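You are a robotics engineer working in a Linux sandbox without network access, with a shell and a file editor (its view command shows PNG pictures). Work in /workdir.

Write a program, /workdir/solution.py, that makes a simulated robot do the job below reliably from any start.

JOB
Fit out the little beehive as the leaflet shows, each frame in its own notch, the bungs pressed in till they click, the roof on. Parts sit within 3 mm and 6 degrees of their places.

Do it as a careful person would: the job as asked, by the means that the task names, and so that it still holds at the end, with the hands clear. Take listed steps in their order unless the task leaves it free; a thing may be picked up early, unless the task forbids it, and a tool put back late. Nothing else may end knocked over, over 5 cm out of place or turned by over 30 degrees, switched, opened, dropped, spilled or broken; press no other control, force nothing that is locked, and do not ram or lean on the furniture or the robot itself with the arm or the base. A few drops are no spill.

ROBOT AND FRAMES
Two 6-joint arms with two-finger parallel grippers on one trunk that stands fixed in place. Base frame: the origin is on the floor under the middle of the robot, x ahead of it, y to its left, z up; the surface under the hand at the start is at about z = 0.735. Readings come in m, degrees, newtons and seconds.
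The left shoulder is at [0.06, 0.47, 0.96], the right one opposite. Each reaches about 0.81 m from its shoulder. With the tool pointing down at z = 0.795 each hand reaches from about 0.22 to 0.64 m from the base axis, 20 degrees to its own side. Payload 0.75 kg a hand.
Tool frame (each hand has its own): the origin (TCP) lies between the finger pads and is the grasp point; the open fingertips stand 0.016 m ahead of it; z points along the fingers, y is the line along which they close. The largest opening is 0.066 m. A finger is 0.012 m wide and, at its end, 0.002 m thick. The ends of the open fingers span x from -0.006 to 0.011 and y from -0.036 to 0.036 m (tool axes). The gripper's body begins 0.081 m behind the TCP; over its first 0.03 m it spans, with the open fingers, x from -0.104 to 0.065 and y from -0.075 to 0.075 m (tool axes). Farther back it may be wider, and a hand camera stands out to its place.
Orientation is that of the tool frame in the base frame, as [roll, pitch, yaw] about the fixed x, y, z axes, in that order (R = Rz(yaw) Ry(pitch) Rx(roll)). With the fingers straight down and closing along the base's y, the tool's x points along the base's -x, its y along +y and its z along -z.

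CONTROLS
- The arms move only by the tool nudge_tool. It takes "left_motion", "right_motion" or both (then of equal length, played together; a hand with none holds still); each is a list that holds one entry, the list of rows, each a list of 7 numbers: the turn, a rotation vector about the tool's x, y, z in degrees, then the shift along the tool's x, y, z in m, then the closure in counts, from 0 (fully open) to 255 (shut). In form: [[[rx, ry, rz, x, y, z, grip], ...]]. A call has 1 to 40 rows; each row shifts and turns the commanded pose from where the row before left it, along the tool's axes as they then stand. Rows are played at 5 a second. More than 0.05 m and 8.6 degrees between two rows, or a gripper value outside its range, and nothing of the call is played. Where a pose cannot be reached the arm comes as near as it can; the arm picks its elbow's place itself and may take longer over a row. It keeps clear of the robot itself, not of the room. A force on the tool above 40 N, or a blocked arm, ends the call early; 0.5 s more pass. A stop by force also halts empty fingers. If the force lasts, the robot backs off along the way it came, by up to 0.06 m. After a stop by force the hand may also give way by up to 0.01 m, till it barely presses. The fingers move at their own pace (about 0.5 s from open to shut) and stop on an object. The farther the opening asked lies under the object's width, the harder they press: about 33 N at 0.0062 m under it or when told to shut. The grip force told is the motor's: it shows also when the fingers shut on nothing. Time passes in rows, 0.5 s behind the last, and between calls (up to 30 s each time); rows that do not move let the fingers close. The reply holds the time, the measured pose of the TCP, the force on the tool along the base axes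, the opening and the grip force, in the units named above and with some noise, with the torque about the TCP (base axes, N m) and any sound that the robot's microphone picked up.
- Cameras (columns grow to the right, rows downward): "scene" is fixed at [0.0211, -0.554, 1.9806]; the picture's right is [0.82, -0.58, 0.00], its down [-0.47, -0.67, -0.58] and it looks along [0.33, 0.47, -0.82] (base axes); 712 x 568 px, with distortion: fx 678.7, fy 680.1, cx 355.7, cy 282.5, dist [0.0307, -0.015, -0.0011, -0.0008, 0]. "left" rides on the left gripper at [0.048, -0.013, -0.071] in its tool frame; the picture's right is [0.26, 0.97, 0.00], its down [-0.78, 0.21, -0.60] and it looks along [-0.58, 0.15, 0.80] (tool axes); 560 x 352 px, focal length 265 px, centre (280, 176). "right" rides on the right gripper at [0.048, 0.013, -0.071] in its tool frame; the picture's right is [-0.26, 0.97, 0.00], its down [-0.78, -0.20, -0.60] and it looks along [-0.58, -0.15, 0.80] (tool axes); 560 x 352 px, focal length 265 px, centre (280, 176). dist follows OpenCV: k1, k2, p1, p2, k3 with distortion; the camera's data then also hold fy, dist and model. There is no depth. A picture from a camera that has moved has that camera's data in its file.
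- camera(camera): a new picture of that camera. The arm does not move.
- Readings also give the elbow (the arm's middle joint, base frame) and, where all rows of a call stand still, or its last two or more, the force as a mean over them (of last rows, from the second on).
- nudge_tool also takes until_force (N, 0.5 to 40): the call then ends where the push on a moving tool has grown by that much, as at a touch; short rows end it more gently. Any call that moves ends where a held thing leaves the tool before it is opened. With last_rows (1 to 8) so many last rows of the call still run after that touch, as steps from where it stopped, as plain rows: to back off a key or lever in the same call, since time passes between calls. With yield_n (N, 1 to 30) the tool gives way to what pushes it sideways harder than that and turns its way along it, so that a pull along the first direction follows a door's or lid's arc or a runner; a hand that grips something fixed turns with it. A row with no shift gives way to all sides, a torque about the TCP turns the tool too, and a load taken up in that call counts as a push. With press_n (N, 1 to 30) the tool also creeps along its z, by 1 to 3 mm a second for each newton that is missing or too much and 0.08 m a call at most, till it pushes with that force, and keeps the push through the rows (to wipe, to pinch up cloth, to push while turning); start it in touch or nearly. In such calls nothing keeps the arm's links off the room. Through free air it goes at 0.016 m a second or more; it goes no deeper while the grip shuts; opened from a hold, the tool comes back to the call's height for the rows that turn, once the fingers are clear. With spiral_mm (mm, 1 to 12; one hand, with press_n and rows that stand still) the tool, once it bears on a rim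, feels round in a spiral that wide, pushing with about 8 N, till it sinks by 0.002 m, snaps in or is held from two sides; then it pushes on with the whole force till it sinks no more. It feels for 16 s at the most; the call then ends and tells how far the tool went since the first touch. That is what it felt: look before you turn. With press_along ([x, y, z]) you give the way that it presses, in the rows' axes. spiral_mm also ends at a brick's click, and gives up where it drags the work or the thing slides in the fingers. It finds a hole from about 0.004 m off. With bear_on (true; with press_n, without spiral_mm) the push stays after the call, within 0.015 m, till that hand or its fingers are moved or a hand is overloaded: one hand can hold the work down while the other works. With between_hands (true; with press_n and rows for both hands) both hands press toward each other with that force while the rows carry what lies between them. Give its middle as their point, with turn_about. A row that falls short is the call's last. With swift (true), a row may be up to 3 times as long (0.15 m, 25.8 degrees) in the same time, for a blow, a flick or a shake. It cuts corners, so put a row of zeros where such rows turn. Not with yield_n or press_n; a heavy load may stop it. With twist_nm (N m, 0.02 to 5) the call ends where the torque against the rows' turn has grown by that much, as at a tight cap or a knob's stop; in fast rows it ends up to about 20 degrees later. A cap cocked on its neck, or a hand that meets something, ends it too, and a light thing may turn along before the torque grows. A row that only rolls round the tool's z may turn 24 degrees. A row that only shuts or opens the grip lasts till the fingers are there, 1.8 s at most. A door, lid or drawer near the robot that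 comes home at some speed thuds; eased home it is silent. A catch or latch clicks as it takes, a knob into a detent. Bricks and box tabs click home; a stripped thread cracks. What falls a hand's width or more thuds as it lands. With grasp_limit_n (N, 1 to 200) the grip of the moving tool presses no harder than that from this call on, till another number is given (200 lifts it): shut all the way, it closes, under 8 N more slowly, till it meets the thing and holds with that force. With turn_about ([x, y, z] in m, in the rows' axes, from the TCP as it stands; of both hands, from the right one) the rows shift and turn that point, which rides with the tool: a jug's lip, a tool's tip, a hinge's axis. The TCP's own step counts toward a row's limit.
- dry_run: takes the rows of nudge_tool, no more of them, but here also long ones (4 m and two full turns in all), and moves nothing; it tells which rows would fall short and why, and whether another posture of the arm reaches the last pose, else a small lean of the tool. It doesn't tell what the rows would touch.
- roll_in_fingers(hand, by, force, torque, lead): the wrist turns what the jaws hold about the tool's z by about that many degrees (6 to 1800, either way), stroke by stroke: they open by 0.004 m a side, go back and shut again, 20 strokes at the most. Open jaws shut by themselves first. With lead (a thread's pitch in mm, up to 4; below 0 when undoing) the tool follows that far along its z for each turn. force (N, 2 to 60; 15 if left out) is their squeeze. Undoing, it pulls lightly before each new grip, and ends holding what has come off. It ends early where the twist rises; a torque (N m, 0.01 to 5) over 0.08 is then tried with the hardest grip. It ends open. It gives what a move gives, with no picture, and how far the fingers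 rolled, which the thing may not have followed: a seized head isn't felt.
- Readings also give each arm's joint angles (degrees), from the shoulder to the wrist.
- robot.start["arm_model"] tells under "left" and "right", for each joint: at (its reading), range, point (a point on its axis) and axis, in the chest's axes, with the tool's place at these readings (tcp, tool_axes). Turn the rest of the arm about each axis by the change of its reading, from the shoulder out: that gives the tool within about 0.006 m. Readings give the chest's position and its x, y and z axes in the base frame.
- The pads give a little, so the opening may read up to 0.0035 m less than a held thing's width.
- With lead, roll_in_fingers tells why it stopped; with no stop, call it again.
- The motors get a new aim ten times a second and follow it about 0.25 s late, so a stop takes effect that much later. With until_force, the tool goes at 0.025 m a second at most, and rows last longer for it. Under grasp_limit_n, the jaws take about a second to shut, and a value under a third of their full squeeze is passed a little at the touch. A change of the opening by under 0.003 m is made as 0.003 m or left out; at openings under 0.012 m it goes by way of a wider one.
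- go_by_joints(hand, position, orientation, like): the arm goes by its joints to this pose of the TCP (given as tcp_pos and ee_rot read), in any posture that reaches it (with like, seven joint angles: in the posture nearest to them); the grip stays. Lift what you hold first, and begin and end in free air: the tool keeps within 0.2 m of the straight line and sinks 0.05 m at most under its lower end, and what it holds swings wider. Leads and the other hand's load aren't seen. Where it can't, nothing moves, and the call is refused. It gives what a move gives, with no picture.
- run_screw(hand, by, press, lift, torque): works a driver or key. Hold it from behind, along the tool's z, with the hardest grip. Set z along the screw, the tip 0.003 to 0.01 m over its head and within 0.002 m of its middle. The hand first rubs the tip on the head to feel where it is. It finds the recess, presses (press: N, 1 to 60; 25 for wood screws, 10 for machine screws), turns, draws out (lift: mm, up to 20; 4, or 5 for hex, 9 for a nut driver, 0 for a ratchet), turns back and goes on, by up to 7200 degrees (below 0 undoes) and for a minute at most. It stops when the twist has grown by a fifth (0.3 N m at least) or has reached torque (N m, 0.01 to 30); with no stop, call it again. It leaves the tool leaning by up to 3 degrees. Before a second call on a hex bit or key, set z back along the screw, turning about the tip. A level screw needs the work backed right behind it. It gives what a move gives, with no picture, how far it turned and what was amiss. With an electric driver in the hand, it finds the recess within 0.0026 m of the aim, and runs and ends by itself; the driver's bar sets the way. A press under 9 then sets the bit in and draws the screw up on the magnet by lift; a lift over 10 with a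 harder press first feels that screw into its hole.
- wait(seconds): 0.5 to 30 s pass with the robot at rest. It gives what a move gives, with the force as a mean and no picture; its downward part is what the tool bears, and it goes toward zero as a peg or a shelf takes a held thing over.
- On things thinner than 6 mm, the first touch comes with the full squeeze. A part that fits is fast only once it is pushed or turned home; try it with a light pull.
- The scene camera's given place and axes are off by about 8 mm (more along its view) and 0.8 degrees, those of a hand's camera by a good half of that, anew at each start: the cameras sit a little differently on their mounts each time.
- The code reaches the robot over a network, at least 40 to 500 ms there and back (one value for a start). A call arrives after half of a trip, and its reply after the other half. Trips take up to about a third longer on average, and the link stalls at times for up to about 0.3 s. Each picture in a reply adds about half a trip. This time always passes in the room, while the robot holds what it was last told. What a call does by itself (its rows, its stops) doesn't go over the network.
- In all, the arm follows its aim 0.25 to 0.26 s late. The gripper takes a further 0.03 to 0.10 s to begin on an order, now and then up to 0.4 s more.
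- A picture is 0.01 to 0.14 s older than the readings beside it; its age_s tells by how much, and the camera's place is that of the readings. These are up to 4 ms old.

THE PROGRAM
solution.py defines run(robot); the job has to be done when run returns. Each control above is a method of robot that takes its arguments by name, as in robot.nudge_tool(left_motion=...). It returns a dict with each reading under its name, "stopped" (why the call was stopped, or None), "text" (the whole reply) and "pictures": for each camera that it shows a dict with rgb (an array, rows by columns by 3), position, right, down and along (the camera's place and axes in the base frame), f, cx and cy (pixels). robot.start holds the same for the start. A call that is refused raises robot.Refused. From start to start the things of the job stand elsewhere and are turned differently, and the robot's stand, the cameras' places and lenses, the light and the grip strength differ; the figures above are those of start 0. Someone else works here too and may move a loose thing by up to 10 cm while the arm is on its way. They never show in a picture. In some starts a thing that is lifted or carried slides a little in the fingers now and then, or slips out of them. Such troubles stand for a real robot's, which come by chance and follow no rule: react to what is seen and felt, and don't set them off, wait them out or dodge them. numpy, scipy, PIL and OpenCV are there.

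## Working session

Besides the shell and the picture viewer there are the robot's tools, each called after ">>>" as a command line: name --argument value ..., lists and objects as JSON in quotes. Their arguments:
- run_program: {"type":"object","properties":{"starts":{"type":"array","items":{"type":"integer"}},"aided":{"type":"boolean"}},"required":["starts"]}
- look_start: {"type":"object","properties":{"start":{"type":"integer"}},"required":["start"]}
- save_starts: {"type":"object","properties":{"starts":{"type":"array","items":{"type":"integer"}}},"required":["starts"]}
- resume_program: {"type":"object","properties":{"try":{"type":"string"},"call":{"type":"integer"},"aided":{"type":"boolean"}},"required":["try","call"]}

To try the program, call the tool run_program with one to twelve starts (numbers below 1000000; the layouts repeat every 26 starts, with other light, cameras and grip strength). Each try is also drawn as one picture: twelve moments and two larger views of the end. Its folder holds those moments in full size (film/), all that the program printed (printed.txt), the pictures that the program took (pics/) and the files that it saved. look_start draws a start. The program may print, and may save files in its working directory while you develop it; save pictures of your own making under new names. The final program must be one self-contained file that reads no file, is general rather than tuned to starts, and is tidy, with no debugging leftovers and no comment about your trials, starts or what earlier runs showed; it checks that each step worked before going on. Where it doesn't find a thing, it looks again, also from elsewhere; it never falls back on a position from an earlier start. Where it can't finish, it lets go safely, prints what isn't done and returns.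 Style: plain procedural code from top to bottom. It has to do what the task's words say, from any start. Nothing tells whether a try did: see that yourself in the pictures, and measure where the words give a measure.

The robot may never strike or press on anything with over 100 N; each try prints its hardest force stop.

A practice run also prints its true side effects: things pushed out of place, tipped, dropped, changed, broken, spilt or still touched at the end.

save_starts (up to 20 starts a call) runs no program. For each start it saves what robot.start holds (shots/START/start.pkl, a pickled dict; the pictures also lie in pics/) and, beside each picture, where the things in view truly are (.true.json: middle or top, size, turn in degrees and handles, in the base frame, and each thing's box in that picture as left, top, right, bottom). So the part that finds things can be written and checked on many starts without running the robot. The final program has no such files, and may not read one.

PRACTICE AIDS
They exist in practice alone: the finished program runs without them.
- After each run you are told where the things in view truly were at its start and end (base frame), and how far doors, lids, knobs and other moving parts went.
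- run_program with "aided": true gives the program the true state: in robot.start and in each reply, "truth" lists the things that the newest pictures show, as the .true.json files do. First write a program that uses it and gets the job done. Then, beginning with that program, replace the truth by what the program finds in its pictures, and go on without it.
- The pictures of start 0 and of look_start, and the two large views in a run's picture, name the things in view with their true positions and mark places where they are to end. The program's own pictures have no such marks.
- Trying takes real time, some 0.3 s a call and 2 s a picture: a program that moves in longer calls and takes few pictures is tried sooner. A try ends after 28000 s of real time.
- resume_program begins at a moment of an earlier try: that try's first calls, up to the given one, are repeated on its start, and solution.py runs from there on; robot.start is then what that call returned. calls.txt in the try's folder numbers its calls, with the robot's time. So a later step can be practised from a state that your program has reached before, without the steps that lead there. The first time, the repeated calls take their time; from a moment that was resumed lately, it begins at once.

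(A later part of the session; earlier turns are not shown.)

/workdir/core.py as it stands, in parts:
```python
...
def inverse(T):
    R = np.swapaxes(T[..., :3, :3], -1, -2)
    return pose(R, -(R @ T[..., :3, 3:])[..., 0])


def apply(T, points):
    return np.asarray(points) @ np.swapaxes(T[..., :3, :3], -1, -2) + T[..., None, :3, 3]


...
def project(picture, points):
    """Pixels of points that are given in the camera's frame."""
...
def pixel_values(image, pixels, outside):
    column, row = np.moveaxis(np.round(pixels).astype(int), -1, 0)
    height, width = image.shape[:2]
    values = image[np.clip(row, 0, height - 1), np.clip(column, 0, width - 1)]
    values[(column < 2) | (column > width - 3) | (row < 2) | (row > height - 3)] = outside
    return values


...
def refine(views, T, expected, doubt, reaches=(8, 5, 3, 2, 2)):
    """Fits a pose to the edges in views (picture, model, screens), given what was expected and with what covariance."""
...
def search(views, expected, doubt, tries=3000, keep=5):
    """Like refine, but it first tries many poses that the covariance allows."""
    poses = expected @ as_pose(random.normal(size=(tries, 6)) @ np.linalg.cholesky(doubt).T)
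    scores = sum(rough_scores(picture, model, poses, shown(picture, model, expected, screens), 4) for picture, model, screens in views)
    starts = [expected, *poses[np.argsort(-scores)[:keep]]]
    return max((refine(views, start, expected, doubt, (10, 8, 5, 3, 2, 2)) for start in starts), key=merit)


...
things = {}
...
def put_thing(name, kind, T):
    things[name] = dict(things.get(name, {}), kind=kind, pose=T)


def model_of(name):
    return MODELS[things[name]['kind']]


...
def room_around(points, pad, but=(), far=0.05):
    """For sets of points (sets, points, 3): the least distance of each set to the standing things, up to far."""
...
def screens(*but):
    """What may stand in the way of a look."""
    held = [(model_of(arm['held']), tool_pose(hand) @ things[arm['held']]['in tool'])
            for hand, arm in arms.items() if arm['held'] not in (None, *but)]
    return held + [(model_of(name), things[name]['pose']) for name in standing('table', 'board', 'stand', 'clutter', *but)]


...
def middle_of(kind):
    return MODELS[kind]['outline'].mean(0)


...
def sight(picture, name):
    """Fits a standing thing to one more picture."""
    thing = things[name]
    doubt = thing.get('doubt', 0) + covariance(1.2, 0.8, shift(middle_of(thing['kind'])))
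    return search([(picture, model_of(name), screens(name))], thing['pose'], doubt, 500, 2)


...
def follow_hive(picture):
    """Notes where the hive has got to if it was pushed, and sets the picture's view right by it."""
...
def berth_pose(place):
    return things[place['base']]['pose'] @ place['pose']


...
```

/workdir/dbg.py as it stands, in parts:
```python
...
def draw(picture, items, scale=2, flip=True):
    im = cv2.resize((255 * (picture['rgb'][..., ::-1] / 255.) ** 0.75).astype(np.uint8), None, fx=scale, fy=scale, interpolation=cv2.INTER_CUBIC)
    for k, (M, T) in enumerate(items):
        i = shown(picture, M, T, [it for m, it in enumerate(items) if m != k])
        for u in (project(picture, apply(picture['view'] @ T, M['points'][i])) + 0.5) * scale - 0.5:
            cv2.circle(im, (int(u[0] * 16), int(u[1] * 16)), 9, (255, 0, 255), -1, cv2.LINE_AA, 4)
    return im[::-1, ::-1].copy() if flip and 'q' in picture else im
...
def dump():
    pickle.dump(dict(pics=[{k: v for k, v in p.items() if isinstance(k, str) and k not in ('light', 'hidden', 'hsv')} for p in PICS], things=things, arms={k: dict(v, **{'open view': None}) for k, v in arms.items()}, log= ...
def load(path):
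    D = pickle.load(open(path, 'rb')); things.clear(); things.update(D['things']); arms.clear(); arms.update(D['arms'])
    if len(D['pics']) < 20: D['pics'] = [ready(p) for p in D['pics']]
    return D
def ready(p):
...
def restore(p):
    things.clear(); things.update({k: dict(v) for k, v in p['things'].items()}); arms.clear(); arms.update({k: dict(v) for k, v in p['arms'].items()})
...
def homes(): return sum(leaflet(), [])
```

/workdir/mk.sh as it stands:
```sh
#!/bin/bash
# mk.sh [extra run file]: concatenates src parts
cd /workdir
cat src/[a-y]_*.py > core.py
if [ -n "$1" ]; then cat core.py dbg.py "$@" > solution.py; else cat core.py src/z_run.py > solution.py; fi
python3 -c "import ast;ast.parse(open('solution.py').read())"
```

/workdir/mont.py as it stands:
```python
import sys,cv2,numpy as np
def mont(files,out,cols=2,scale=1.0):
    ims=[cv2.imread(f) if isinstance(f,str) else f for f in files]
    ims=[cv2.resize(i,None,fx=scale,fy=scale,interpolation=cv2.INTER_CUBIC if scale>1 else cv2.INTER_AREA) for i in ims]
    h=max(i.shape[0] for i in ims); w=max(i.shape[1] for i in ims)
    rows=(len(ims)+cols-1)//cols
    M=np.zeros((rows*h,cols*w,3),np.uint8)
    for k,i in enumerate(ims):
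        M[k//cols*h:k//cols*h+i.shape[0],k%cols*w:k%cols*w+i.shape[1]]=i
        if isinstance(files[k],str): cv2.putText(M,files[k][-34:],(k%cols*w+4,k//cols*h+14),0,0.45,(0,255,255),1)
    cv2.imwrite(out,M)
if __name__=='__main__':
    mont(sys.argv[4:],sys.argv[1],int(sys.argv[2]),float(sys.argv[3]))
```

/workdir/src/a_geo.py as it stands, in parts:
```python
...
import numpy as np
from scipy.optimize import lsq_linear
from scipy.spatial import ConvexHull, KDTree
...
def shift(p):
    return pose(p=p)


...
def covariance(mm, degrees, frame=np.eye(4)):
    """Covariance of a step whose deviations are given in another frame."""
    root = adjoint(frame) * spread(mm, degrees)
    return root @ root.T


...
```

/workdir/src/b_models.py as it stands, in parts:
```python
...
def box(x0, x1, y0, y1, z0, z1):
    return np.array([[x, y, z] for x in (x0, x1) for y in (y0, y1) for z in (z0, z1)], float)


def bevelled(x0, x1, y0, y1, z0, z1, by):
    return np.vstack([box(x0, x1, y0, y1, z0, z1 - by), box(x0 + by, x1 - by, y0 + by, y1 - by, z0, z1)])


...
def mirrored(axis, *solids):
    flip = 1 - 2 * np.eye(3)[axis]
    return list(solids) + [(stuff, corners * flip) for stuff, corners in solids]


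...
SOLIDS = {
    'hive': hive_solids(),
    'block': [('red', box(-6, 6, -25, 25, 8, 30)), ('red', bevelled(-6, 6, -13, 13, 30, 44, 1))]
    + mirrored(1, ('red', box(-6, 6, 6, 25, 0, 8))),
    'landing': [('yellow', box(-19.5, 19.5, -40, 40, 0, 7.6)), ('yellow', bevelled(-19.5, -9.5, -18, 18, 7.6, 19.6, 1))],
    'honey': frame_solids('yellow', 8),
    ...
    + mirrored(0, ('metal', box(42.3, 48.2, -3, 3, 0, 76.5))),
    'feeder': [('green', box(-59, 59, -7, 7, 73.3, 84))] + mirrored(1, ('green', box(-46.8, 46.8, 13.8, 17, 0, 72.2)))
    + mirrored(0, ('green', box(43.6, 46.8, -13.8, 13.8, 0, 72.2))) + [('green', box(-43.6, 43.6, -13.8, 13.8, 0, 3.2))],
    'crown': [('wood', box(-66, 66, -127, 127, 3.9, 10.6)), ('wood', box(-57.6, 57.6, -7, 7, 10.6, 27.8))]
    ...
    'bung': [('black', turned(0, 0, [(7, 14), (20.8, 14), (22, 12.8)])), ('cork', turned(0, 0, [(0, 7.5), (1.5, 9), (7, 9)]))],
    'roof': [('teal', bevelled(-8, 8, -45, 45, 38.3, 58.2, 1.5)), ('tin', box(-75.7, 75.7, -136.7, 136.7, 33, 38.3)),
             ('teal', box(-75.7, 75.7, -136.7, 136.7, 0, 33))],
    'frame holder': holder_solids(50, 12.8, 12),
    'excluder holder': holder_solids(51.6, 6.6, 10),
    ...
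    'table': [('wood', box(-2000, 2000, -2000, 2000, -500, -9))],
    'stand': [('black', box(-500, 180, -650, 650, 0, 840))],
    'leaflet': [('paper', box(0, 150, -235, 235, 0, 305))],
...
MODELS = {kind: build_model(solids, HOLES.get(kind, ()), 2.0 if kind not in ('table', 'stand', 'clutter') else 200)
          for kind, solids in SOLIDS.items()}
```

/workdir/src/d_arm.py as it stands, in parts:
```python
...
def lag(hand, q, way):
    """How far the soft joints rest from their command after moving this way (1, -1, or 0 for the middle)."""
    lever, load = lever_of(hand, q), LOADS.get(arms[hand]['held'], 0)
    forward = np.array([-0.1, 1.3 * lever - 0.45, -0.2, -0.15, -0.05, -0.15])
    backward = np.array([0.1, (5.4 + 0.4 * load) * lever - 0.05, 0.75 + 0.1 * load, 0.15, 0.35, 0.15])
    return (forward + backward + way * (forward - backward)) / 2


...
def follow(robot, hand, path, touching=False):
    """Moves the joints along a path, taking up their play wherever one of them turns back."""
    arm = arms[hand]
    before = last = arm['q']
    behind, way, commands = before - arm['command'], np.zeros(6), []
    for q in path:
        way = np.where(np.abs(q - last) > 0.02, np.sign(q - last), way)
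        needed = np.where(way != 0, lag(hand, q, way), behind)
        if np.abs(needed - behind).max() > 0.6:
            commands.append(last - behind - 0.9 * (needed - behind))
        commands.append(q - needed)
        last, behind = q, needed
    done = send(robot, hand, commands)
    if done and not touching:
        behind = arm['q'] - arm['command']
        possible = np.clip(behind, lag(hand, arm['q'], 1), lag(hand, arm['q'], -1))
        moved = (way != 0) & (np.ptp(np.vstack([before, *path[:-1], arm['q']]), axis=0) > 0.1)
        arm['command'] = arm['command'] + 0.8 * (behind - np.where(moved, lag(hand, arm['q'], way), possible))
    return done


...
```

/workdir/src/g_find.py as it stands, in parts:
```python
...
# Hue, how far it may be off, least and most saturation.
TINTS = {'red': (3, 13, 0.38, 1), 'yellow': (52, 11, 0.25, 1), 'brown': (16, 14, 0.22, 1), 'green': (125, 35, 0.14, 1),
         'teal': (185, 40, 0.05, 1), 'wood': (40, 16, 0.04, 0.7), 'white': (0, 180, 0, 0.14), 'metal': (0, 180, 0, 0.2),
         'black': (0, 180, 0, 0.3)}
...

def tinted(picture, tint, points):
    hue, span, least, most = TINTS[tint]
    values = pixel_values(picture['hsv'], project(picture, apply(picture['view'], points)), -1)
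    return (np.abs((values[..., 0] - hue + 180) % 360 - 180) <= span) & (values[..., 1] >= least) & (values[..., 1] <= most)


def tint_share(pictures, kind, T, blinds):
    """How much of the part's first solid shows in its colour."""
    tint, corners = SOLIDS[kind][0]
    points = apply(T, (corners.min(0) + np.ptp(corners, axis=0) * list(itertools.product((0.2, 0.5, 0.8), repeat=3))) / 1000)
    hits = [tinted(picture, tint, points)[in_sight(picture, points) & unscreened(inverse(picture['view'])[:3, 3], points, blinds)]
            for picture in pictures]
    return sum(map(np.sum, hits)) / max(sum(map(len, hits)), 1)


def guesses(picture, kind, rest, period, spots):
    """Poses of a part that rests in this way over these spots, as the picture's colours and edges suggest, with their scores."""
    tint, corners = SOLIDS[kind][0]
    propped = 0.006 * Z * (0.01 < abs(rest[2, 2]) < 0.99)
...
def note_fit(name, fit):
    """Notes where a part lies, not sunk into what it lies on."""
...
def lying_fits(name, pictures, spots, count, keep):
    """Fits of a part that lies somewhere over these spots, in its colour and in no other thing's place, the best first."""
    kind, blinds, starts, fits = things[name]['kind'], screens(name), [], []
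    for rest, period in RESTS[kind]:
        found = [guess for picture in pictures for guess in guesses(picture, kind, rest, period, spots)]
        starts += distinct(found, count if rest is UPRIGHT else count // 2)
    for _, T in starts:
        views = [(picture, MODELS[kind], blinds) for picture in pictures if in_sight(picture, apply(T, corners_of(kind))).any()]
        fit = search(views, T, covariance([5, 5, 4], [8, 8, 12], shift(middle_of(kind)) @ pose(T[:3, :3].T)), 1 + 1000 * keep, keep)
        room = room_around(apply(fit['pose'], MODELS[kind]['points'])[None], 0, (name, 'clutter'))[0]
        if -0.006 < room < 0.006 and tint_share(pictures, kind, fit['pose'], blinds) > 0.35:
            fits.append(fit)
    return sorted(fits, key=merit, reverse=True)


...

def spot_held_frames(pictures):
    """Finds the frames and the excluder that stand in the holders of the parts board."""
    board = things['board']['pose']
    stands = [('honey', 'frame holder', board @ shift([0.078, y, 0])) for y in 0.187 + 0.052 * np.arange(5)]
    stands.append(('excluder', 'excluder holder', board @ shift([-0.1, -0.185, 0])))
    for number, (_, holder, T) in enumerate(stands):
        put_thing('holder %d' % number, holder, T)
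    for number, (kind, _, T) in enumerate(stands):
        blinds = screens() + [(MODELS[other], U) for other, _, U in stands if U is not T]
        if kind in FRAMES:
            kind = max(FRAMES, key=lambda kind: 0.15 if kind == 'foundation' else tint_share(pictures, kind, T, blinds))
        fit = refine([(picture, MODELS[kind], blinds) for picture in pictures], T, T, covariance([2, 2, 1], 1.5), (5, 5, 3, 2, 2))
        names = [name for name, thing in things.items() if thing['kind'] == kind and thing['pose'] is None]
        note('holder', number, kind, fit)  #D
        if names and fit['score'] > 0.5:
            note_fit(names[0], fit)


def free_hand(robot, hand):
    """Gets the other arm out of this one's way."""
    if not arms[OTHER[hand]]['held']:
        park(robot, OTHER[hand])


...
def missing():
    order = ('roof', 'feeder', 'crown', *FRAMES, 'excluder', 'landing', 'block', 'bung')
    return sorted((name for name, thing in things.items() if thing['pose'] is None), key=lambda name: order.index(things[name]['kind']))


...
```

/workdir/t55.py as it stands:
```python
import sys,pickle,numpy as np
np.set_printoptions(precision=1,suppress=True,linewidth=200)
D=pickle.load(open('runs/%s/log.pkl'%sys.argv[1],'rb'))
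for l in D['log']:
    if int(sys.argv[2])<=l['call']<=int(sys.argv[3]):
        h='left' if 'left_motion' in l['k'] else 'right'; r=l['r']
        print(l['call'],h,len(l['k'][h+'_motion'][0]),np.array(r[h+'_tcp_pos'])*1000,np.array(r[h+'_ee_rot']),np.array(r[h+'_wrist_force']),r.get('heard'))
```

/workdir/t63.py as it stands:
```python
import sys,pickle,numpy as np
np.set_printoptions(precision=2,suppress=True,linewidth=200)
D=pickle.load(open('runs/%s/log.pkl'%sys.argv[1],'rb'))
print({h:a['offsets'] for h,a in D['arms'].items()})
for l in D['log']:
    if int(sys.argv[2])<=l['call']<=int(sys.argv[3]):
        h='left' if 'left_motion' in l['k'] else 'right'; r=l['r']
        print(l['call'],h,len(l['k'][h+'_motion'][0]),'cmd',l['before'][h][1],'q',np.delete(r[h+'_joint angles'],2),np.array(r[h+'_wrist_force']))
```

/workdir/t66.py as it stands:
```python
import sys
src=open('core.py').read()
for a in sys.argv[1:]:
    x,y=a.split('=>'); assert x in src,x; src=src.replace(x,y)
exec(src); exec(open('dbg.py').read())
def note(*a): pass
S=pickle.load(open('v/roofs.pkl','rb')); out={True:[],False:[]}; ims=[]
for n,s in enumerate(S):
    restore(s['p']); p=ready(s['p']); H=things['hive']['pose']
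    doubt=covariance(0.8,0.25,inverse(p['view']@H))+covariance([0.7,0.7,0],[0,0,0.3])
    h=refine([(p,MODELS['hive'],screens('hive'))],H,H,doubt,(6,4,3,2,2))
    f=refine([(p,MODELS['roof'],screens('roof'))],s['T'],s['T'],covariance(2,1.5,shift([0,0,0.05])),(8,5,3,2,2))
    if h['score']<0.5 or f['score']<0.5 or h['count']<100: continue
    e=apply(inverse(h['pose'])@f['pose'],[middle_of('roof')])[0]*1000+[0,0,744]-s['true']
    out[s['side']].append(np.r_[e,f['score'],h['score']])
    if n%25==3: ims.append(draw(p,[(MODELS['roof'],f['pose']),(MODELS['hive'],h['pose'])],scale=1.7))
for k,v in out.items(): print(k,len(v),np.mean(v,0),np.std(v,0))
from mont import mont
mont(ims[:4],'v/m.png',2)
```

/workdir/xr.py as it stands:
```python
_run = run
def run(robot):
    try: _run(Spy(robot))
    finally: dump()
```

View /workdir/v/m.png

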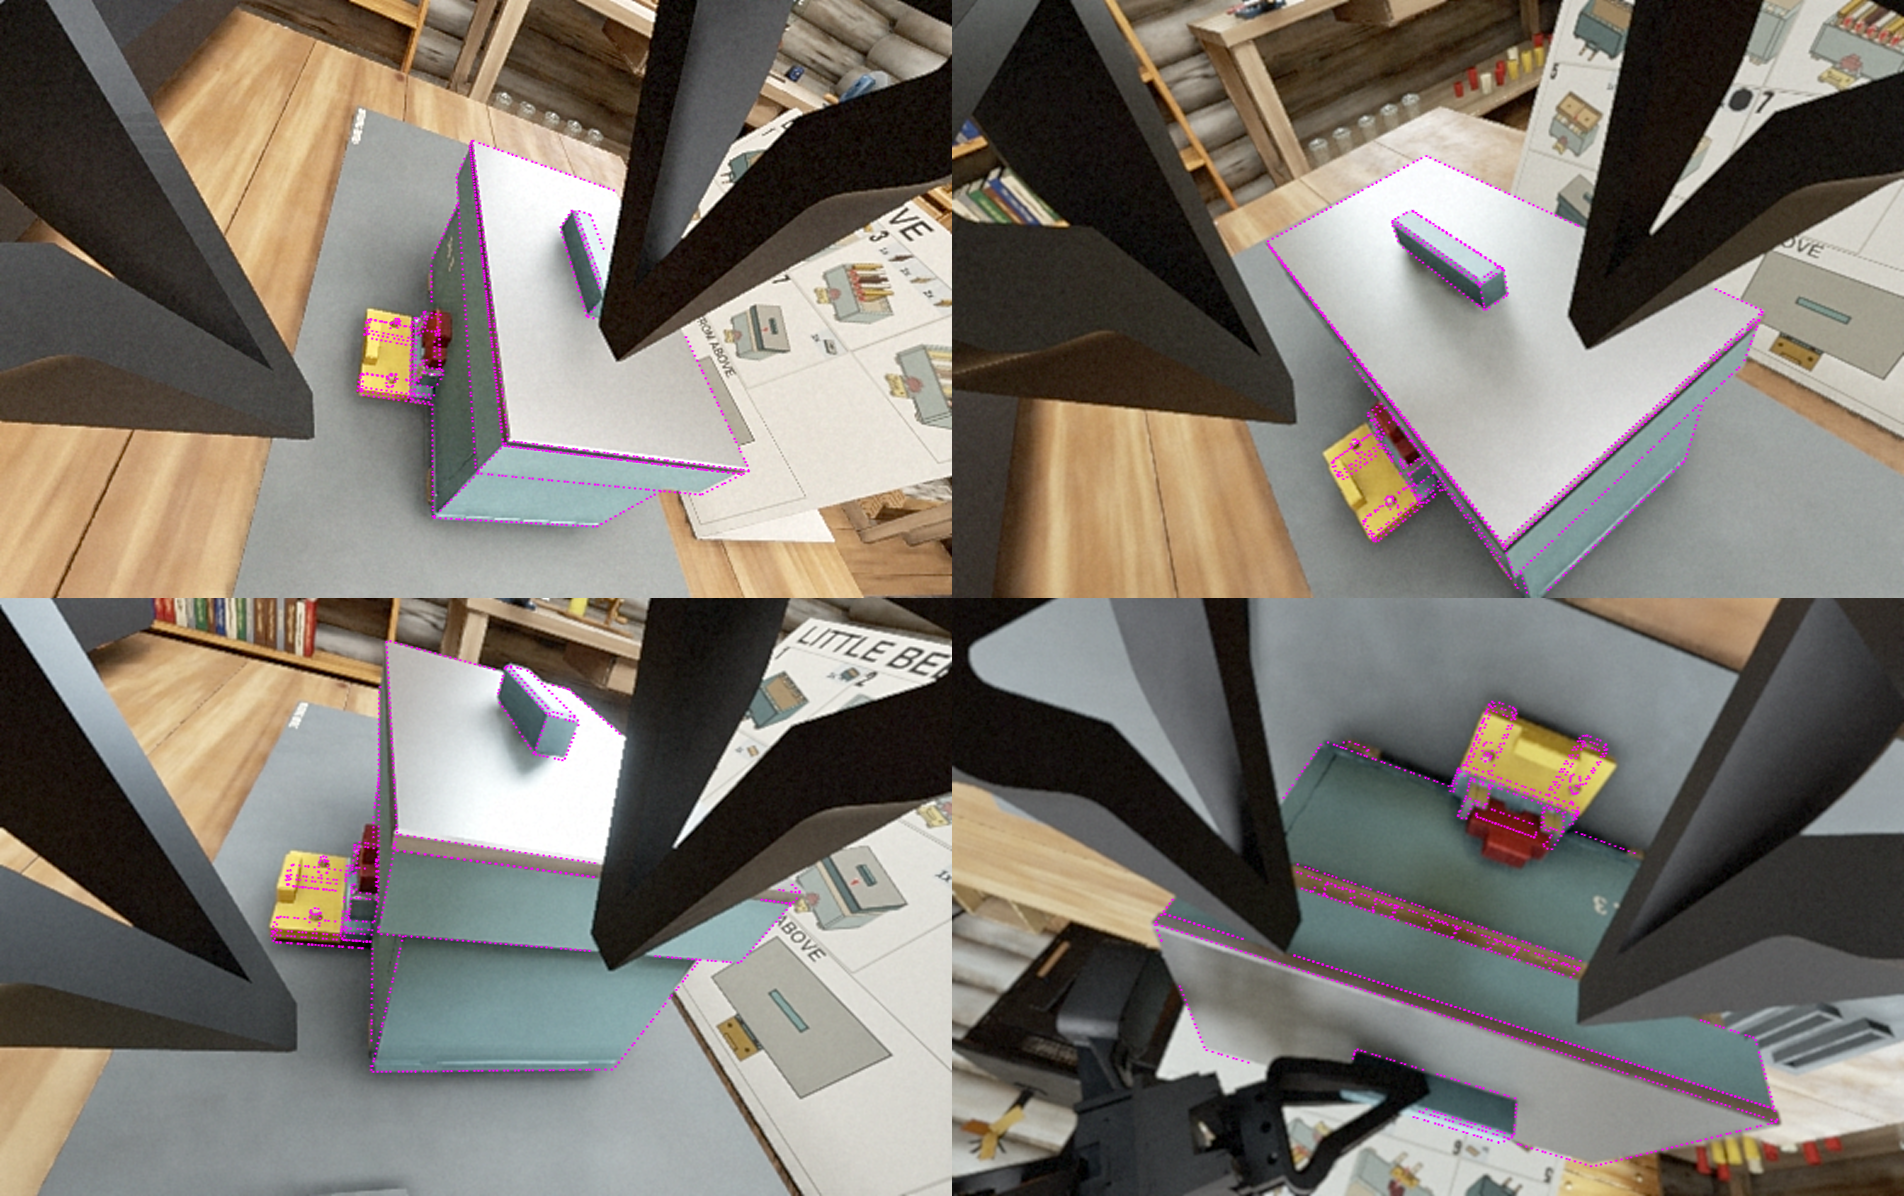

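```bash
cd /workdir && r() { echo "$*"; python3 t66.py "$@"; }; (r "('teal', box(-75.7, 75.7, -136.7, 136.7, 0, 33))=>('teal', box(-75, 75, -136, 136, 0, 33))"; r "75.7=>75.2" "136.7=>136.2"; r "75.7=>76.2" "136.7=>137.2";  r "38.3=>38.8" ; r "38.3=>37.8"; r "58.2=>59" ) > v/o1.txt & (r "136.7, 33, 38.3=>136.7, 33.7, 38.3" "136.7, 0, 33=>136.7, 0, 33.7"; r "136.7, 0, 33=>136.7, -0.7, 33"; r "136.7, 0, 33=>136.7, 0.7, 33"; r "box(-66, 66, -127, 127, 13.6, 23.4)=>box(-66, 66, -127, 127, 14.4, 23.4)"; r "box(-66, 66, -127, 127, 13.6, 23.4)=>box(-66, 66, -127, 127, 12.8, 23.4)"; r "('tin', box(=>('teal', box(" ) > v/o2.txt; wait; cat v/o1.txt v/o2.txt
```

```text
('teal', box(-75.7, 75.7, -136.7, 136.7, 0, 33))=>('teal', box(-75, 75, -136, 136, 0, 33))
True 95 [-0.1  -0.02  0.18  0.74  0.69] [1.1  0.93 0.78 0.07 0.06]
False 42 [0.12 0.13 0.07 0.69 0.68] [0.75 0.69 0.59 0.07 0.06]
75.7=>75.2 136.7=>136.2
True 92 [ 0.42 -0.05  0.33  0.72  0.69] [1.23 1.02 0.81 0.09 0.06]
False 42 [ 0.5   0.24 -0.04  0.67  0.68] [0.9  0.81 0.59 0.07 0.06]
75.7=>76.2 136.7=>137.2
True 95 [ 1.57 -0.09  0.02  0.73  0.69] [1.21 1.08 0.8  0.09 0.06]
False 41 [ 1.31  1.04 -1.03  0.68  0.68] [0.74 1.19 0.68 0.06 0.06]
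38.3=>38.8
True 94 [ 1.35 -0.09 -0.14  0.74  0.69] [1.21 1.02 0.72 0.09 0.06]
False 42 [ 1.04  0.62 -0.92  0.68  0.68] [0.9  0.99 0.61 0.08 0.06]
38.3=>37.8
True 93 [ 0.87 -0.1   0.25  0.68  0.69] [1.2  1.04 0.85 0.08 0.06]
False 42 [ 0.93  0.58 -0.2   0.66  0.68] [0.81 0.94 0.67 0.07 0.06]
58.2=>59
True 96 [ 1.16 -0.13  0.13  0.72  0.69] [1.16 1.1  0.81 0.09 0.06]
False 41 [ 0.96  0.69 -0.34  0.68  0.68] [0.74 0.94 0.6  0.07 0.06]
136.7, 33, 38.3=>136.7, 33.7, 38.3 136.7, 0, 33=>136.7, 0, 33.7
True 90 [ 1.07 -0.06  0.22  0.63  0.69] [1.32 1.02 0.78 0.07 0.05]
False 42 [ 0.97  0.52 -0.48  0.66  0.68] [0.76 0.98 0.6  0.06 0.06]
136.7, 0, 33=>136.7, -0.7, 33
True 93 [ 1.58 -0.1  -0.23  0.68  0.69] [1.29 1.07 0.73 0.08 0.06]
False 42 [ 1.13  0.56 -0.95  0.67  0.68] [0.77 1.03 0.58 0.06 0.06]
136.7, 0, 33=>136.7, 0.7, 33
True 95 [ 0.09 -0.1   0.35  0.73  0.69] [1.15 1.15 0.83 0.09 0.06]
False 40 [ 0.83  0.58 -0.13  0.69  0.68] [0.92 0.91 0.63 0.07 0.06]
box(-66, 66, -127, 127, 13.6, 23.4)=>box(-66, 66, -127, 127, 14.4, 23.4)
True 96 [ 1.09 -0.1   0.29  0.73  0.67] [1.22 1.03 0.83 0.09 0.06]
False 42 [ 1.02  0.63 -0.51  0.68  0.68] [0.81 1.04 0.59 0.07 0.05]
box(-66, 66, -127, 127, 13.6, 23.4)=>box(-66, 66, -127, 127, 12.8, 23.4)
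True 96 [ 0.94 -0.11  0.03  0.73  0.68] [1.19 1.07 0.8  0.09 0.06]
False 42 [ 0.94  0.52 -0.61  0.68  0.68] [0.85 0.94 0.59 0.07 0.06]
('tin', box(=>('teal', box(
True 95 [ 0.5  -0.13  0.27  0.77  0.69] [1.19 1.05 0.71 0.06 0.06]
False 43 [ 0.48  0.3  -0.26  0.73  0.68] [0.55 0.63 0.52 0.08 0.06]
```

```bash
cd /workdir && S="('teal', box(-75.7, 75.7, -136.7, 136.7, 0, 33))=>('teal', box(-75, 75, -136, 136, 0, 33))"; r() { echo "${@:2}"; python3 t66.py "$@"; }; (r "$S" "75.7=>76" "136.7=>137"; r "$S" "75.7=>76" "136.7=>137" "38.3=>38.8" ; r "$S" "75.7=>76" "136.7=>137" "38.3=>39" "58.2=>59";  r "$S" "38.3=>38.8" "58.2=>58.6"; r "$S" "38.3=>38.8" "58.2=>58.6" "0, 33))=>0, 32.5))" ", 33, 38=>, 32.5, 38" ) > v/o1.txt & (r "$S" "38.3=>38.6" "58.2=>58.6" "0, 33))=>0.4, 33))"; r "$S" "75.7=>76" "136.7=>137" "38.3=>38.8" "58.2=>58.8" "('tin', box(=>('teal', box("; r "$S" "75.7=>76" "136.7=>137" "38.3=>39" "58.2=>59" "('tin', box(-76, 76, -137, 137, 33, 39))=>('tin', bevelled(-76, 76, -137, 137, 33, 39, 0.6))"; r "$S" "38.3=>38.8" "58.2=>58.6" "0, 33))=>0, 33.4))" ", 33, 38=>, 33.4, 38"  ) > v/o2.txt; wait; cat v/o1.txt v/o2.txt
```

```text
75.7=>76 136.7=>137
True 95 [-0.19 -0.02  0.05  0.75  0.69] [1.1  0.94 0.74 0.08 0.06]
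False 42 [ 0.29  0.29 -0.16  0.69  0.68] [0.79 0.72 0.6  0.07 0.06]
75.7=>76 136.7=>137 38.3=>38.8
True 95 [ 0.1  -0.09 -0.11  0.76  0.69] [1.14 0.96 0.73 0.07 0.06]
False 42 [ 0.26  0.24 -0.46  0.71  0.68] [0.74 0.67 0.58 0.07 0.06]
75.7=>76 136.7=>137 38.3=>39 58.2=>59
True 95 [ 0.29 -0.1   0.01  0.76  0.69] [1.1  0.96 0.67 0.06 0.06]
False 42 [ 0.32  0.27 -0.39  0.71  0.68] [0.7  0.63 0.56 0.07 0.06]
38.3=>38.8 58.2=>58.6
True 95 [ 0.26 -0.04  0.08  0.76  0.69] [1.16 1.   0.74 0.07 0.06]
False 42 [ 0.15  0.13 -0.17  0.71  0.68] [0.69 0.65 0.53 0.07 0.06]
38.3=>38.8 58.2=>58.6 0, 33))=>0, 32.5)) , 33, 38=>, 32.5, 38
True 96 [-0.14 -0.09  0.15  0.76  0.69] [1.14 0.99 0.68 0.07 0.06]
False 43 [ 0.1   0.12 -0.11  0.72  0.68] [0.68 0.61 0.48 0.08 0.06]
38.3=>38.6 58.2=>58.6 0, 33))=>0.4, 33))
True 95 [-0.33 -0.05  0.26  0.76  0.69] [1.1  0.96 0.71 0.07 0.06]
False 42 [0.07 0.11 0.22 0.7  0.68] [0.77 0.67 0.56 0.07 0.06]
75.7=>76 136.7=>137 38.3=>38.8 58.2=>58.8 ('tin', box(=>('teal', box(
True 95 [ 0.18 -0.09  0.06  0.77  0.69] [1.08 0.95 0.69 0.07 0.06]
False 42 [ 0.3   0.27 -0.31  0.7   0.68] [0.73 0.65 0.57 0.07 0.06]
75.7=>76 136.7=>137 38.3=>39 58.2=>59 ('tin', box(-76, 76, -137, 137, 33, 39))=>('tin', bevelled(-76, 76, -137, 137, 33, 39, 0.6))
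True 96 [-0.01 -0.06  0.09  0.73  0.69] [1.05 0.93 0.64 0.05 0.06]
False 43 [ 0.09  0.16 -0.01  0.71  0.68] [0.64 0.65 0.45 0.06 0.06]
38.3=>38.8 58.2=>58.6 0, 33))=>0, 33.4)) , 33, 38=>, 33.4, 38
True 94 [0.33 0.03 0.11 0.73 0.69] [1.21 1.01 0.75 0.07 0.06]
False 42 [ 0.17  0.14 -0.18  0.69  0.68] [0.68 0.65 0.55 0.07 0.06]
```

```bash
cd /workdir && python3 - <<'E'
import re
p='src/b_models.py'; s=open(p).read()
old=s[s.index("    'roof': ["):s.index("    'frame holder'")]
new="""    'roof': [('teal', bevelled(-8, 8, -45, 45, 38.8, 58.7, 1.5)), ('tin', box(-75.8, 75.8, -136.8, 136.8, 32.7, 38.8)),
             ('teal', box(-75, 75, -136, 136, 0, 32.7))],
"""
open(p,'w').write(s.replace(old,new))
E
./mk.sh xr.py; python3 t66.py; grep -h "MISS feeder" runs/040*/notes.txt | uniq; grep -n "confirm feeder" runs/040_start33/notes.txt runs/040_start38/notes.txt | cut -c1-150
```

```text
True 95 [ 0.   -0.08  0.12  0.76  0.69] [1.1  0.96 0.68 0.06 0.06]
False 42 [ 0.17  0.16 -0.16  0.71  0.68] [0.7  0.6  0.52 0.07 0.06]
[641 1160s] MISS feeder [0.49 0.59 1.96] 0.52
[575 1236s] MISS feeder [-0.71  0.01  1.23] 0.4841
[630 1308s] MISS feeder [-0.16  0.13  3.6 ] 0.3807
[632 1311s] MISS feeder [1.06 0.03 2.76] 0.4543
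[667 1428s] MISS feeder [0.75 0.14 1.93] 0.5643
[638 1194s] MISS feeder [-1.09  0.28  2.1 ] 0.5781
[606 1274s] MISS feeder [-0.1  -0.02  3.04] 0.4392
[605 1268s] MISS feeder [-0.58  0.18  2.78] 0.1947
[622 1388s] MISS feeder [0.27 0.55 1.42] 0.5148
[623 1064s] MISS feeder [-0.77  0.19  2.03] 0.5291
[575 1188s] MISS feeder [-1.06  0.25  2.27] 0.4155
[677 1288s] MISS feeder [ 0.26 -0.08  1.74] 0.278
runs/040_start33/notes.txt:270:[569 1215s] confirm feeder score 0.83 n 397 strain 0.2 at [ 457.3 -292.9  744.5   -0.3   -0.1    0.1]
runs/040_start33/notes.txt:297:[630 1308s] confirm feeder score 0.94 n 257 strain 0.5 at [ 556.9 -136.8  774.5   -0.1   -0.2   -0.5]
runs/040_start33/notes.txt:300:[632 1311s] confirm feeder score 0.89 n 252 strain 0.9 at [ 558.  -136.7  773.7    0.3   -0.1   -0.5]
runs/040_start38/notes.txt:264:[545 1176s] confirm feeder score 0.91 n 248 strain 0.3 at [ 441.7 -206.9  744.7   -0.1    0.2 -179.2]
runs/040_start38/notes.txt:291:[606 1274s] confirm feeder score 0.82 n 266 strain 0.4 at [ 539.2  -49.4  773.9    0.4   -0.  -178.9]
```

```bash
cd /workdir && cat > t67.py <<'E'
# gather confirm pictures of seated notch parts
import sys,glob,re
exec(open('core.py').read()); exec(open('dbg.py').read())
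S=[]
for d in sorted(sum((glob.glob('runs/%s*'%a) for a in sys.argv[1:]),[])):
    if not os.path.exists(d+'/log.pkl') or 'start42' in d: continue
    D=pickle.load(open(d+'/log.pkl','rb')); P={p['call']:p for p in D['pics']}; seen=set()
    for l in open(d+'/notes.txt'):
        m=re.search(r'\[(\d+) .*MISS (.*) \[(.*)\]',l)
        if m and int(m.group(1)) in P and int(m.group(1)) not in seen and m.group(2) in('feeder','frame 1','frame 2','frame 4'):
            seen.add(int(m.group(1))); S.append((m.group(2),{a:b for a,b in P[int(m.group(1))].items() if a!='truth'}))
pickle.dump(S,open('v/seated.pkl','wb')); print(len(S))
E
python3 t67.py 034 037 040; cat > t68.py <<'E'
import sys
src=open('core.py').read()
for a in sys.argv[2:]:
    x,y=a.split('=>'); assert x in src,x; src=src.replace(x,y)
exec(src); exec(open('dbg.py').read())
def note(*a): pass
out=[]; ims=[]
for name,p in pickle.load(open('v/seated.pkl','rb')):
    if name!=sys.argv[1]: continue
    restore(p); p=ready(p); home=[h for n,_,h in homes() if n==name][0]
    follow_hive(p); f=sight(p,name); mid=middle_of(things[name]['kind'])
    E=inverse(berth_pose(home))@f['pose']
    out.append(np.r_[(apply(E,[mid])[0]-mid)*1000,np.degrees(np.arctan2(E[1,2],E[2,2])),f['score'],f['count']])
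    if len(out)%6==0:
        im=draw(p,[(model_of(name),f['pose'])],scale=4,flip=False); c=(project(p,apply(p['view']@f['pose'],[[0,0,0.08]]))[0]*4).astype(int)
        ims.append(im[max(c[1]-380,0):c[1]+380,max(c[0]-420,0):c[0]+420])
print(len(out),np.mean(out,0),np.std(out,0))
from mont import mont
mont(ims[:4],'v/m.png',2)
E
python3 t68.py feeder
```

```text
103
30 [ -0.49   0.17   2.56   0.15   0.91 249.57] [ 0.75  0.27  1.09  0.18  0.03 37.65]
```

View /workdir/v/m.png

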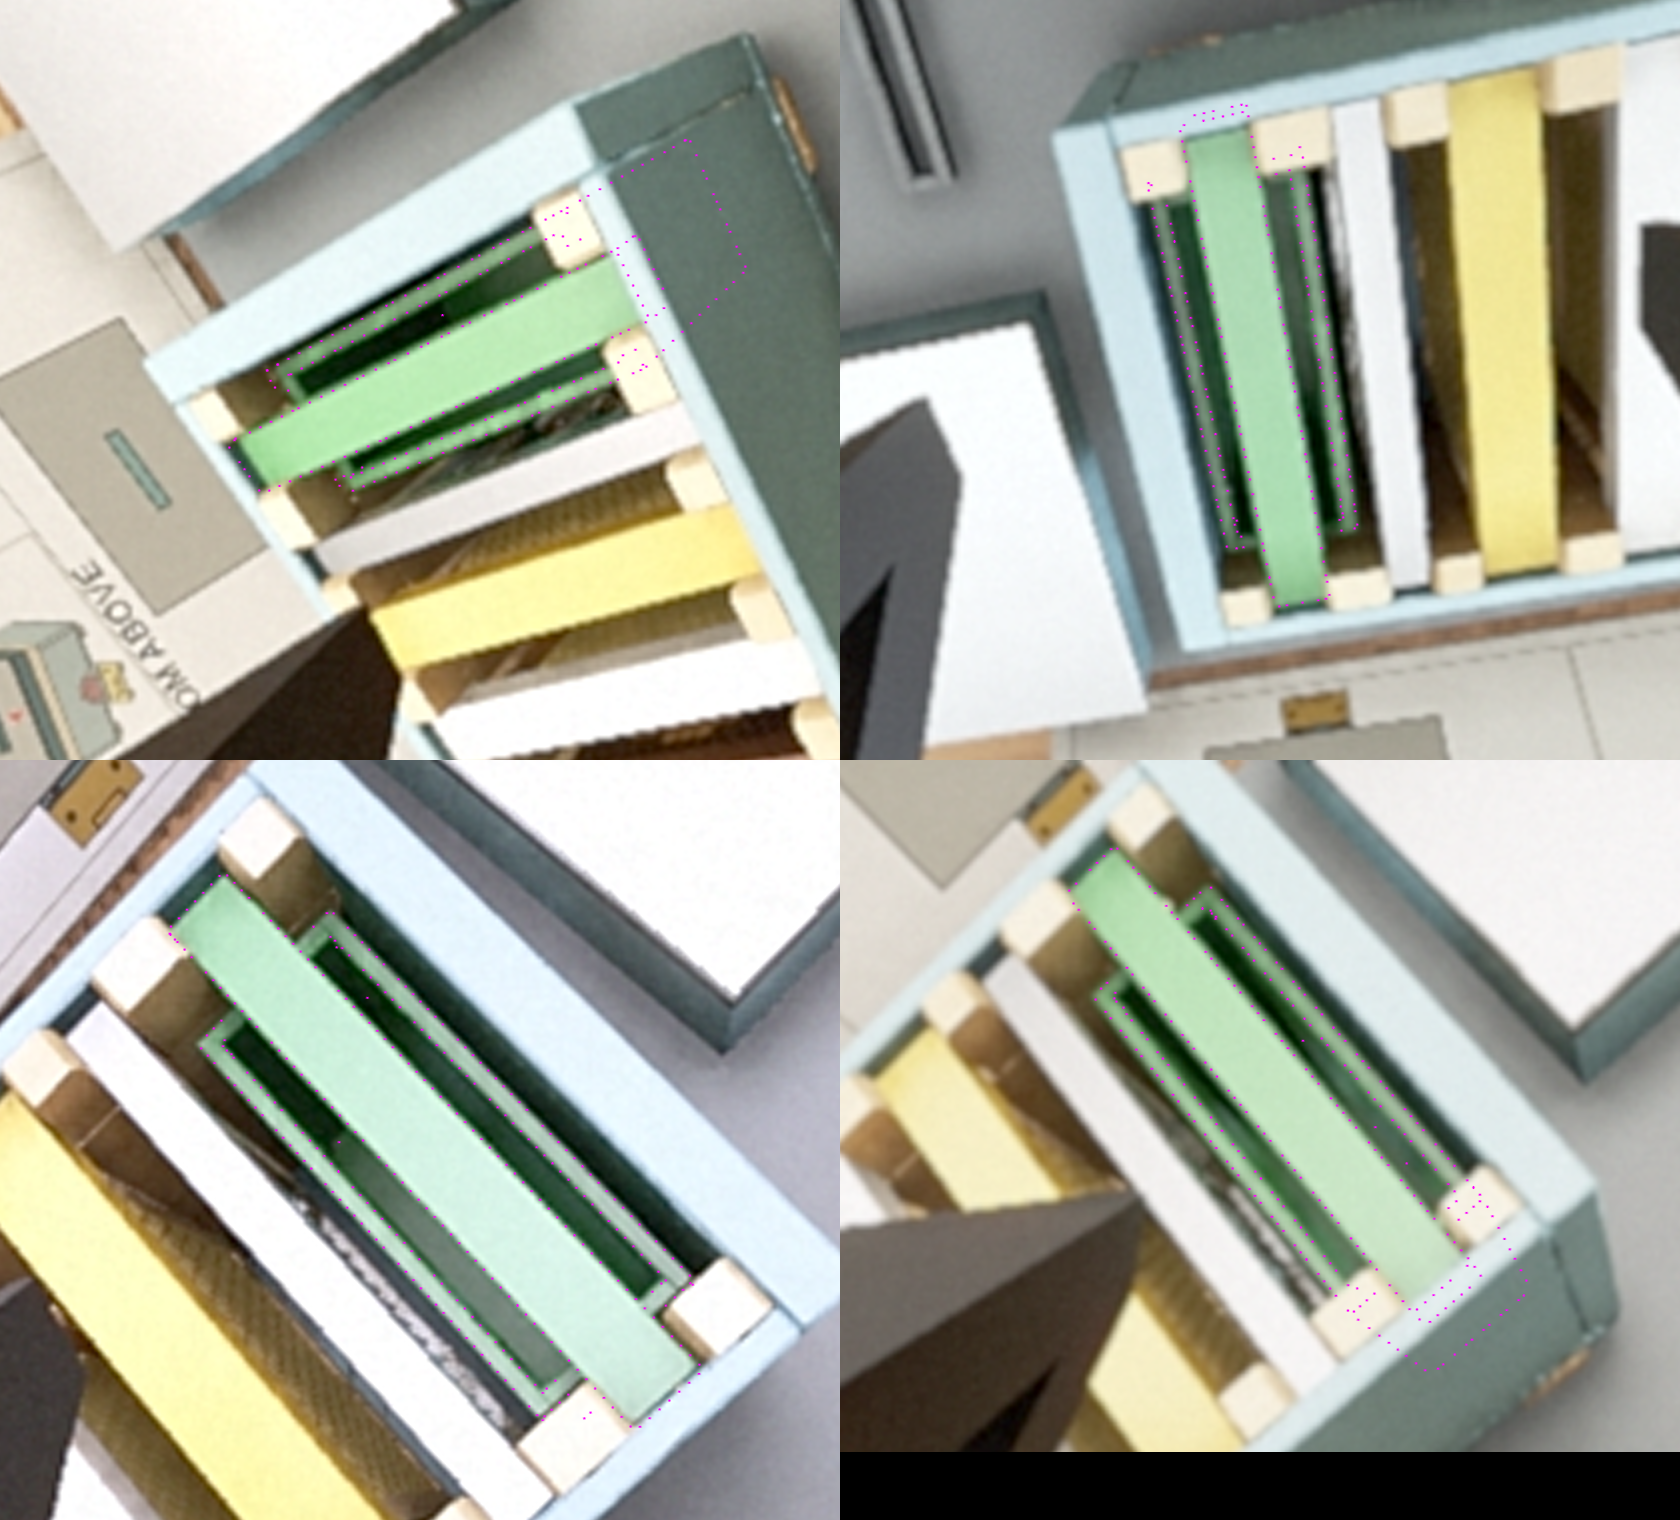

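```bash
cd /workdir && r() { echo "$*"; python3 t68.py feeder "$@"; }; (r "13.8=>14" "46.8=>47" "43.6=>44"; r "13.8=>14" "46.8=>47" "43.6=>44" "72.2=>73";  r "13.8=>14.2" "46.8=>47" "43.6=>44.2" ) > v/o1.txt & (r "13.8=>14" "46.8=>47" "43.6=>44" "72.2=>73.3"; r "13.8=>14" "46.8=>47.2" "43.6=>44" ", 17, 0, 72=>, 17.2, 0, 72"; python3 t68.py "frame 1"; python3 t68.py "frame 2" ) > v/o2.txt; wait; cat v/o1.txt v/o2.txt
```

```text
13.8=>14 46.8=>47 43.6=>44
30 [ -0.34   0.17   2.03   0.15   0.91 253.33] [ 0.69  0.27  1.13  0.17  0.04 38.81]
13.8=>14 46.8=>47 43.6=>44 72.2=>73
30 [ -0.36   0.17   1.64   0.16   0.91 254.5 ] [ 0.65  0.3   1.2   0.16  0.04 39.07]
13.8=>14.2 46.8=>47 43.6=>44.2
30 [ -0.18   0.18   1.5    0.16   0.9  252.83] [ 0.64  0.28  1.25  0.16  0.05 37.94]
13.8=>14 46.8=>47 43.6=>44 72.2=>73.3
30 [ -0.31   0.17   1.54   0.17   0.91 254.27] [ 0.69  0.31  1.24  0.17  0.04 38.52]
13.8=>14 46.8=>47.2 43.6=>44 , 17, 0, 72=>, 17.2, 0, 72
30 [ -0.09   0.22   1.18   0.13   0.92 250.17] [ 0.55  0.25  1.13  0.14  0.04 38.34]
25 [  0.01   0.06   0.82  -0.78   0.88 136.64] [ 0.38  1.35  0.81  1.84  0.05 32.4 ]
25 [  0.24  -0.39   1.03   0.29   0.82 188.32] [ 0.42  0.8   0.92  1.18  0.08 57.23]
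```

```bash
cd /workdir && grep -h "STOP None" runs/0[34]*/notes.txt | cut -c1-420; python3 t63.py 040_start42 322 331; python3 t55.py 040_start42 322 331; grep -n "way grade" runs/040*/notes.txt | awk '{print $(NF-1)}' | sort | uniq -c
```

```text
[131 442s] STOP None ["left hand out of reach, approached as far as the arm can: row 36 (row 36: the arm would meet the robot's body; short by 0.006 m and 3.0 degrees)"]
[132 443s] STOP None ["left hand out of reach, approached as far as the arm can: row 1 (row 1: the arm would meet the robot's body; short by 0.004 m and 2.0 degrees)"]
[327 1443s] STOP None ["left hand out of reach, approached as far as the arm can: row 3 (row 3: the arm would meet the robot's body; short by 0.014 m and 2.0 degrees)"]
{'left': array([-0.  , -0.26, -0.31, -1.23,  0.53, -2.28]), 'right': array([-0.26, -0.17,  0.49,  2.37, -1.66,  0.82])}
322 left 15 cmd [44.97  5.06 99.43  5.27 70.   10.34] q [ 13.7  45.6  33.1  16.1 109.2  25.4] [-19.6   4.2  -6.1]
324 left 33 cmd [ 13.58  45.31  32.14  16.33 109.48  25.56] q [ 31.7  51.6  45.2  25.8  39.  145.4] [ 2.1 -0.7  1.9]
326 left 40 cmd [ 31.84  51.21  45.24  25.87  38.81 145.62] q [-96.3  -0.9 128.8  16.1  81.7  47.6] [-0.5  7.2 -1.6]
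327 left 11 cmd [-96.86  -2.98 129.83  15.91  81.85  47.43] q [-112.3   -7.8  139.7   15.1   87.    35.5] [-1.7  7.4 -1.8]
329 left 29 cmd [-117.84  -11.05  143.52   14.45   88.86   31.23] q [  8.1  21.   92.5  -2.8  75.7 134. ] [-8.6  1.3 -0.4]
331 left 21 cmd [  8.43  20.18  91.75  -2.94  75.55 134.73] q [ 63.2  -0.3 121.8   8.8  18.4 153.2] [ 5.3 -8.7  0.7]
322 left 15 [553.8 295.8 996. ] [-168.6  -13.3 -173.9] [-19.6   4.2  -6.1] None
324 left 33 [635.7  49.6 933.4] [179.7 -49.  -52.6] [ 2.1 -0.7  1.9] None
326 left 40 [ 92.5 672.7 908.9] [165.3 -29.8 -25.6] [-0.5  7.2 -1.6] None
327 left 11 [ 62.  601.7 914.7] [164.6 -38.6 -20.7] [-1.7  7.4 -1.8] None
329 left 29 [463.3 422.5 902.1] [175.1   8.4 -55.3] [-8.6  1.3 -0.4] None
331 left 21 [251.3  70.4 951.6] [-167.5  -38.7  -87. ] [ 5.3 -8.7  0.7] None
     16 1
     31 2
```

```bash
cd /workdir && grep -l "STOP None" runs/0[34]*/notes.txt; python3 - <<'E'
import re
def sub(p,a,b):
    s=open(p).read(); assert s.count(a)==1,(p,a,s.count(a)); open(p,'w').write(s.replace(a,b))
p='src/b_models.py'
sub(p,"""mirrored(1, ('green', box(-46.8, 46.8, 13.8, 17, 0, 72.2)))
    + mirrored(0, ('green', box(43.6, 46.8, -13.8, 13.8, 0, 72.2))) + [('green', box(-43.6, 43.6, -13.8, 13.8, 0, 3.2))],""",
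"""mirrored(1, ('green', box(-47, 47, 14, 17.1, 0, 72.8)))
    + mirrored(0, ('green', box(44, 47, -14, 14, 0, 72.8))) + [('green', box(-44, 44, -14, 14, 0, 3.2))],""")
sub(p,"""    'stand': [('black', box(-500, 180, -650, 650, 0, 840))],""",
"""    'stand': [('black', box(-500, 180, -650, 650, 0, 840))] + mirrored(1, ('black', box(-20, 140, 390, 550, 840, 1010))),""")
p='src/d_arm.py'
sub(p,"""        needed = np.where(way != 0, lag(hand, q, way), behind)
""","""        needed = np.where(way != 0, lag(hand, q, way), np.clip(behind, lag(hand, q, 1), lag(hand, q, -1)))
""")
p='src/g_find.py'
sub(p,"""'brown': (16, 14, 0.22, 1), 'green': (125, 35, 0.14, 1),
         'teal': (185, 40, 0.05, 1), 'wood': (40, 16, 0.04, 0.7),""","""'brown': (17, 15, 0.22, 1), 'green': (122, 38, 0.14, 1),
         'teal': (183, 43, 0.05, 1), 'wood': (43, 19, 0.04, 0.7),""")
sub(p,"""def tinted(picture, tint, points):
    hue, span, least, most = TINTS[tint]
    values = pixel_values(picture['hsv'], project(picture, apply(picture['view'], points)), -1)
    return (np.abs((values[..., 0] - hue + 180) % 360 - 180) <= span) & (values[..., 1] >= least) & (values[..., 1] <= most)


def tint_share(pictures, kind, T, blinds):
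    \"\"\"How much of the part's first solid shows in its colour.\"\"\"
    tint, corners = SOLIDS[kind][0]
    points = apply(T, (corners.min(0) + np.ptp(corners, axis=0) * list(itertools.product((0.2, 0.5, 0.8), repeat=3))) / 1000)
""","""def tinted(picture, tint, points):
    \"\"\"Which of the points show in this colour; where the picture is very bright, it may be washed out.\"\"\"
    usual, span, least, most = TINTS[tint]
    hue, saturation, value = np.moveaxis(pixel_values(picture['hsv'], project(picture, apply(picture['view'], points)), -1), -1, 0)
    least = least * np.clip((275 - value) / 60, 0.4, 1)
    return (np.abs((hue - usual + 180) % 360 - 180) <= span) & (saturation >= least) & (saturation <= most)


def core_of(kind, T):
    \"\"\"Points inside the part's first solid.\"\"\"
    corners = SOLIDS[kind][0][1]
    return apply(T, (corners.min(0) + np.ptp(corners, axis=0) * list(itertools.product((0.2, 0.5, 0.8), repeat=3))) / 1000)


def tint_share(pictures, kind, T, blinds):
    \"\"\"How much of the part's first solid shows in its colour.\"\"\"
    tint, points = SOLIDS[kind][0][0], core_of(kind, T)
""")
sub(p,"""        if -0.006 < room < 0.006 and tint_share(pictures, kind, fit['pose'], blinds) > 0.35:
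""","""        buried = np.mean(room_around(core_of(kind, fit['pose'])[:, None], 0, (name, 'clutter')) < -0.001)
        if -0.006 < room < 0.006 and buried < 0.2 and tint_share(pictures, kind, fit['pose'], blinds) > 0.35:
""")
s=open(p).read()
old=s[s.index("def spot_held_frames"):s.index("def free_hand")]
new='''def spot_held_frames(pictures):
    """Finds the frames and the excluder that stand in the holders of the parts board, and tells them apart by their colours."""
    board = things['board']['pose']
    stands = [('honey', 'frame holder', board @ shift([0.078, y, 0])) for y in 0.187 + 0.052 * np.arange(5)]
    stands.append(('excluder', 'excluder holder', board @ shift([-0.1, -0.185, 0])))
    for number, (_, holder, T) in enumerate(stands):
        put_thing('holder %d' % number, holder, T)
    found = []
    for usual, _, T in stands:
        blinds, options = screens() + [(MODELS[other], U) for other, _, U in stands if U is not T], {}
        for kind in FRAMES if usual in FRAMES else [usual]:
            fit = refine([(picture, MODELS[kind], blinds) for picture in pictures], T, T, covariance([2, 2, 1], 1.5), (5, 5, 3, 2, 2))
            options[kind] = 1 + tint_share(pictures, kind, T, blinds), fit
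        note('holder', *['%s %.2f %.2f' % (kind, share - 1, fit['score']) for kind, (share, fit) in options.items()])  #D
        if max(fit['score'] for _, fit in options.values()) > 0.5:
            found.append(options)
    names = missing()
    shares = [[options.get(things[name]['kind'], [0])[0] for name in names] for options in found]
    for row, column in zip(*linear_sum_assignment(np.reshape(shares, (-1, len(names))), maximize=True)):
        note_fit(names[column], found[row][things[names[column]]['kind']][1])


'''
sub(p,old,new)
sub('src/a_geo.py',"import lsq_linear","import linear_sum_assignment, lsq_linear")
E
./mk.sh xr.py; cat t50.py; ls v/det
```

```text
runs/033_start4/notes.txt
runs/040_start42/notes.txt
# extracts survey picture sets -> v/det/<run>.pkl
import sys,glob
exec(open('core.py').read()); exec(open('dbg.py').read())
os.makedirs('v/det',exist_ok=True)
for path in sys.argv[1:]:
    if not os.path.exists(path+'/log.pkl'): continue
    D=pickle.load(open(path+'/log.pkl','rb')); P=D['pics']
    if '019' in path: S=[p for p in P if p['tag']=='survey']
    else: S=[p for p in P if 'roof' in p['things']][:8]
    sc=[p for p in P if p['camera']=='scene'][0]
    pickle.dump(dict(pics=[sc]+S,things=S[-1]['things'],arms=S[-1]['arms']),open('v/det/%s.pkl'%os.path.basename(path),'wb'))
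    print(path,len(S),list(S[-1]['things'])[:7])
019_start0.pkl
019_start1.pkl
019_start10.pkl
019_start13.pkl
019_start14.pkl
019_start17.pkl
019_start20.pkl
019_start21.pkl
019_start23.pkl
019_start3.pkl
019_start5.pkl
019_start8.pkl
032_start2.pkl
032_start3.pkl
032_start4.pkl
032_start7.pkl
032_start9.pkl
033_start0.pkl
033_start1.pkl
033_start2.pkl
033_start3.pkl
033_start9.pkl
```

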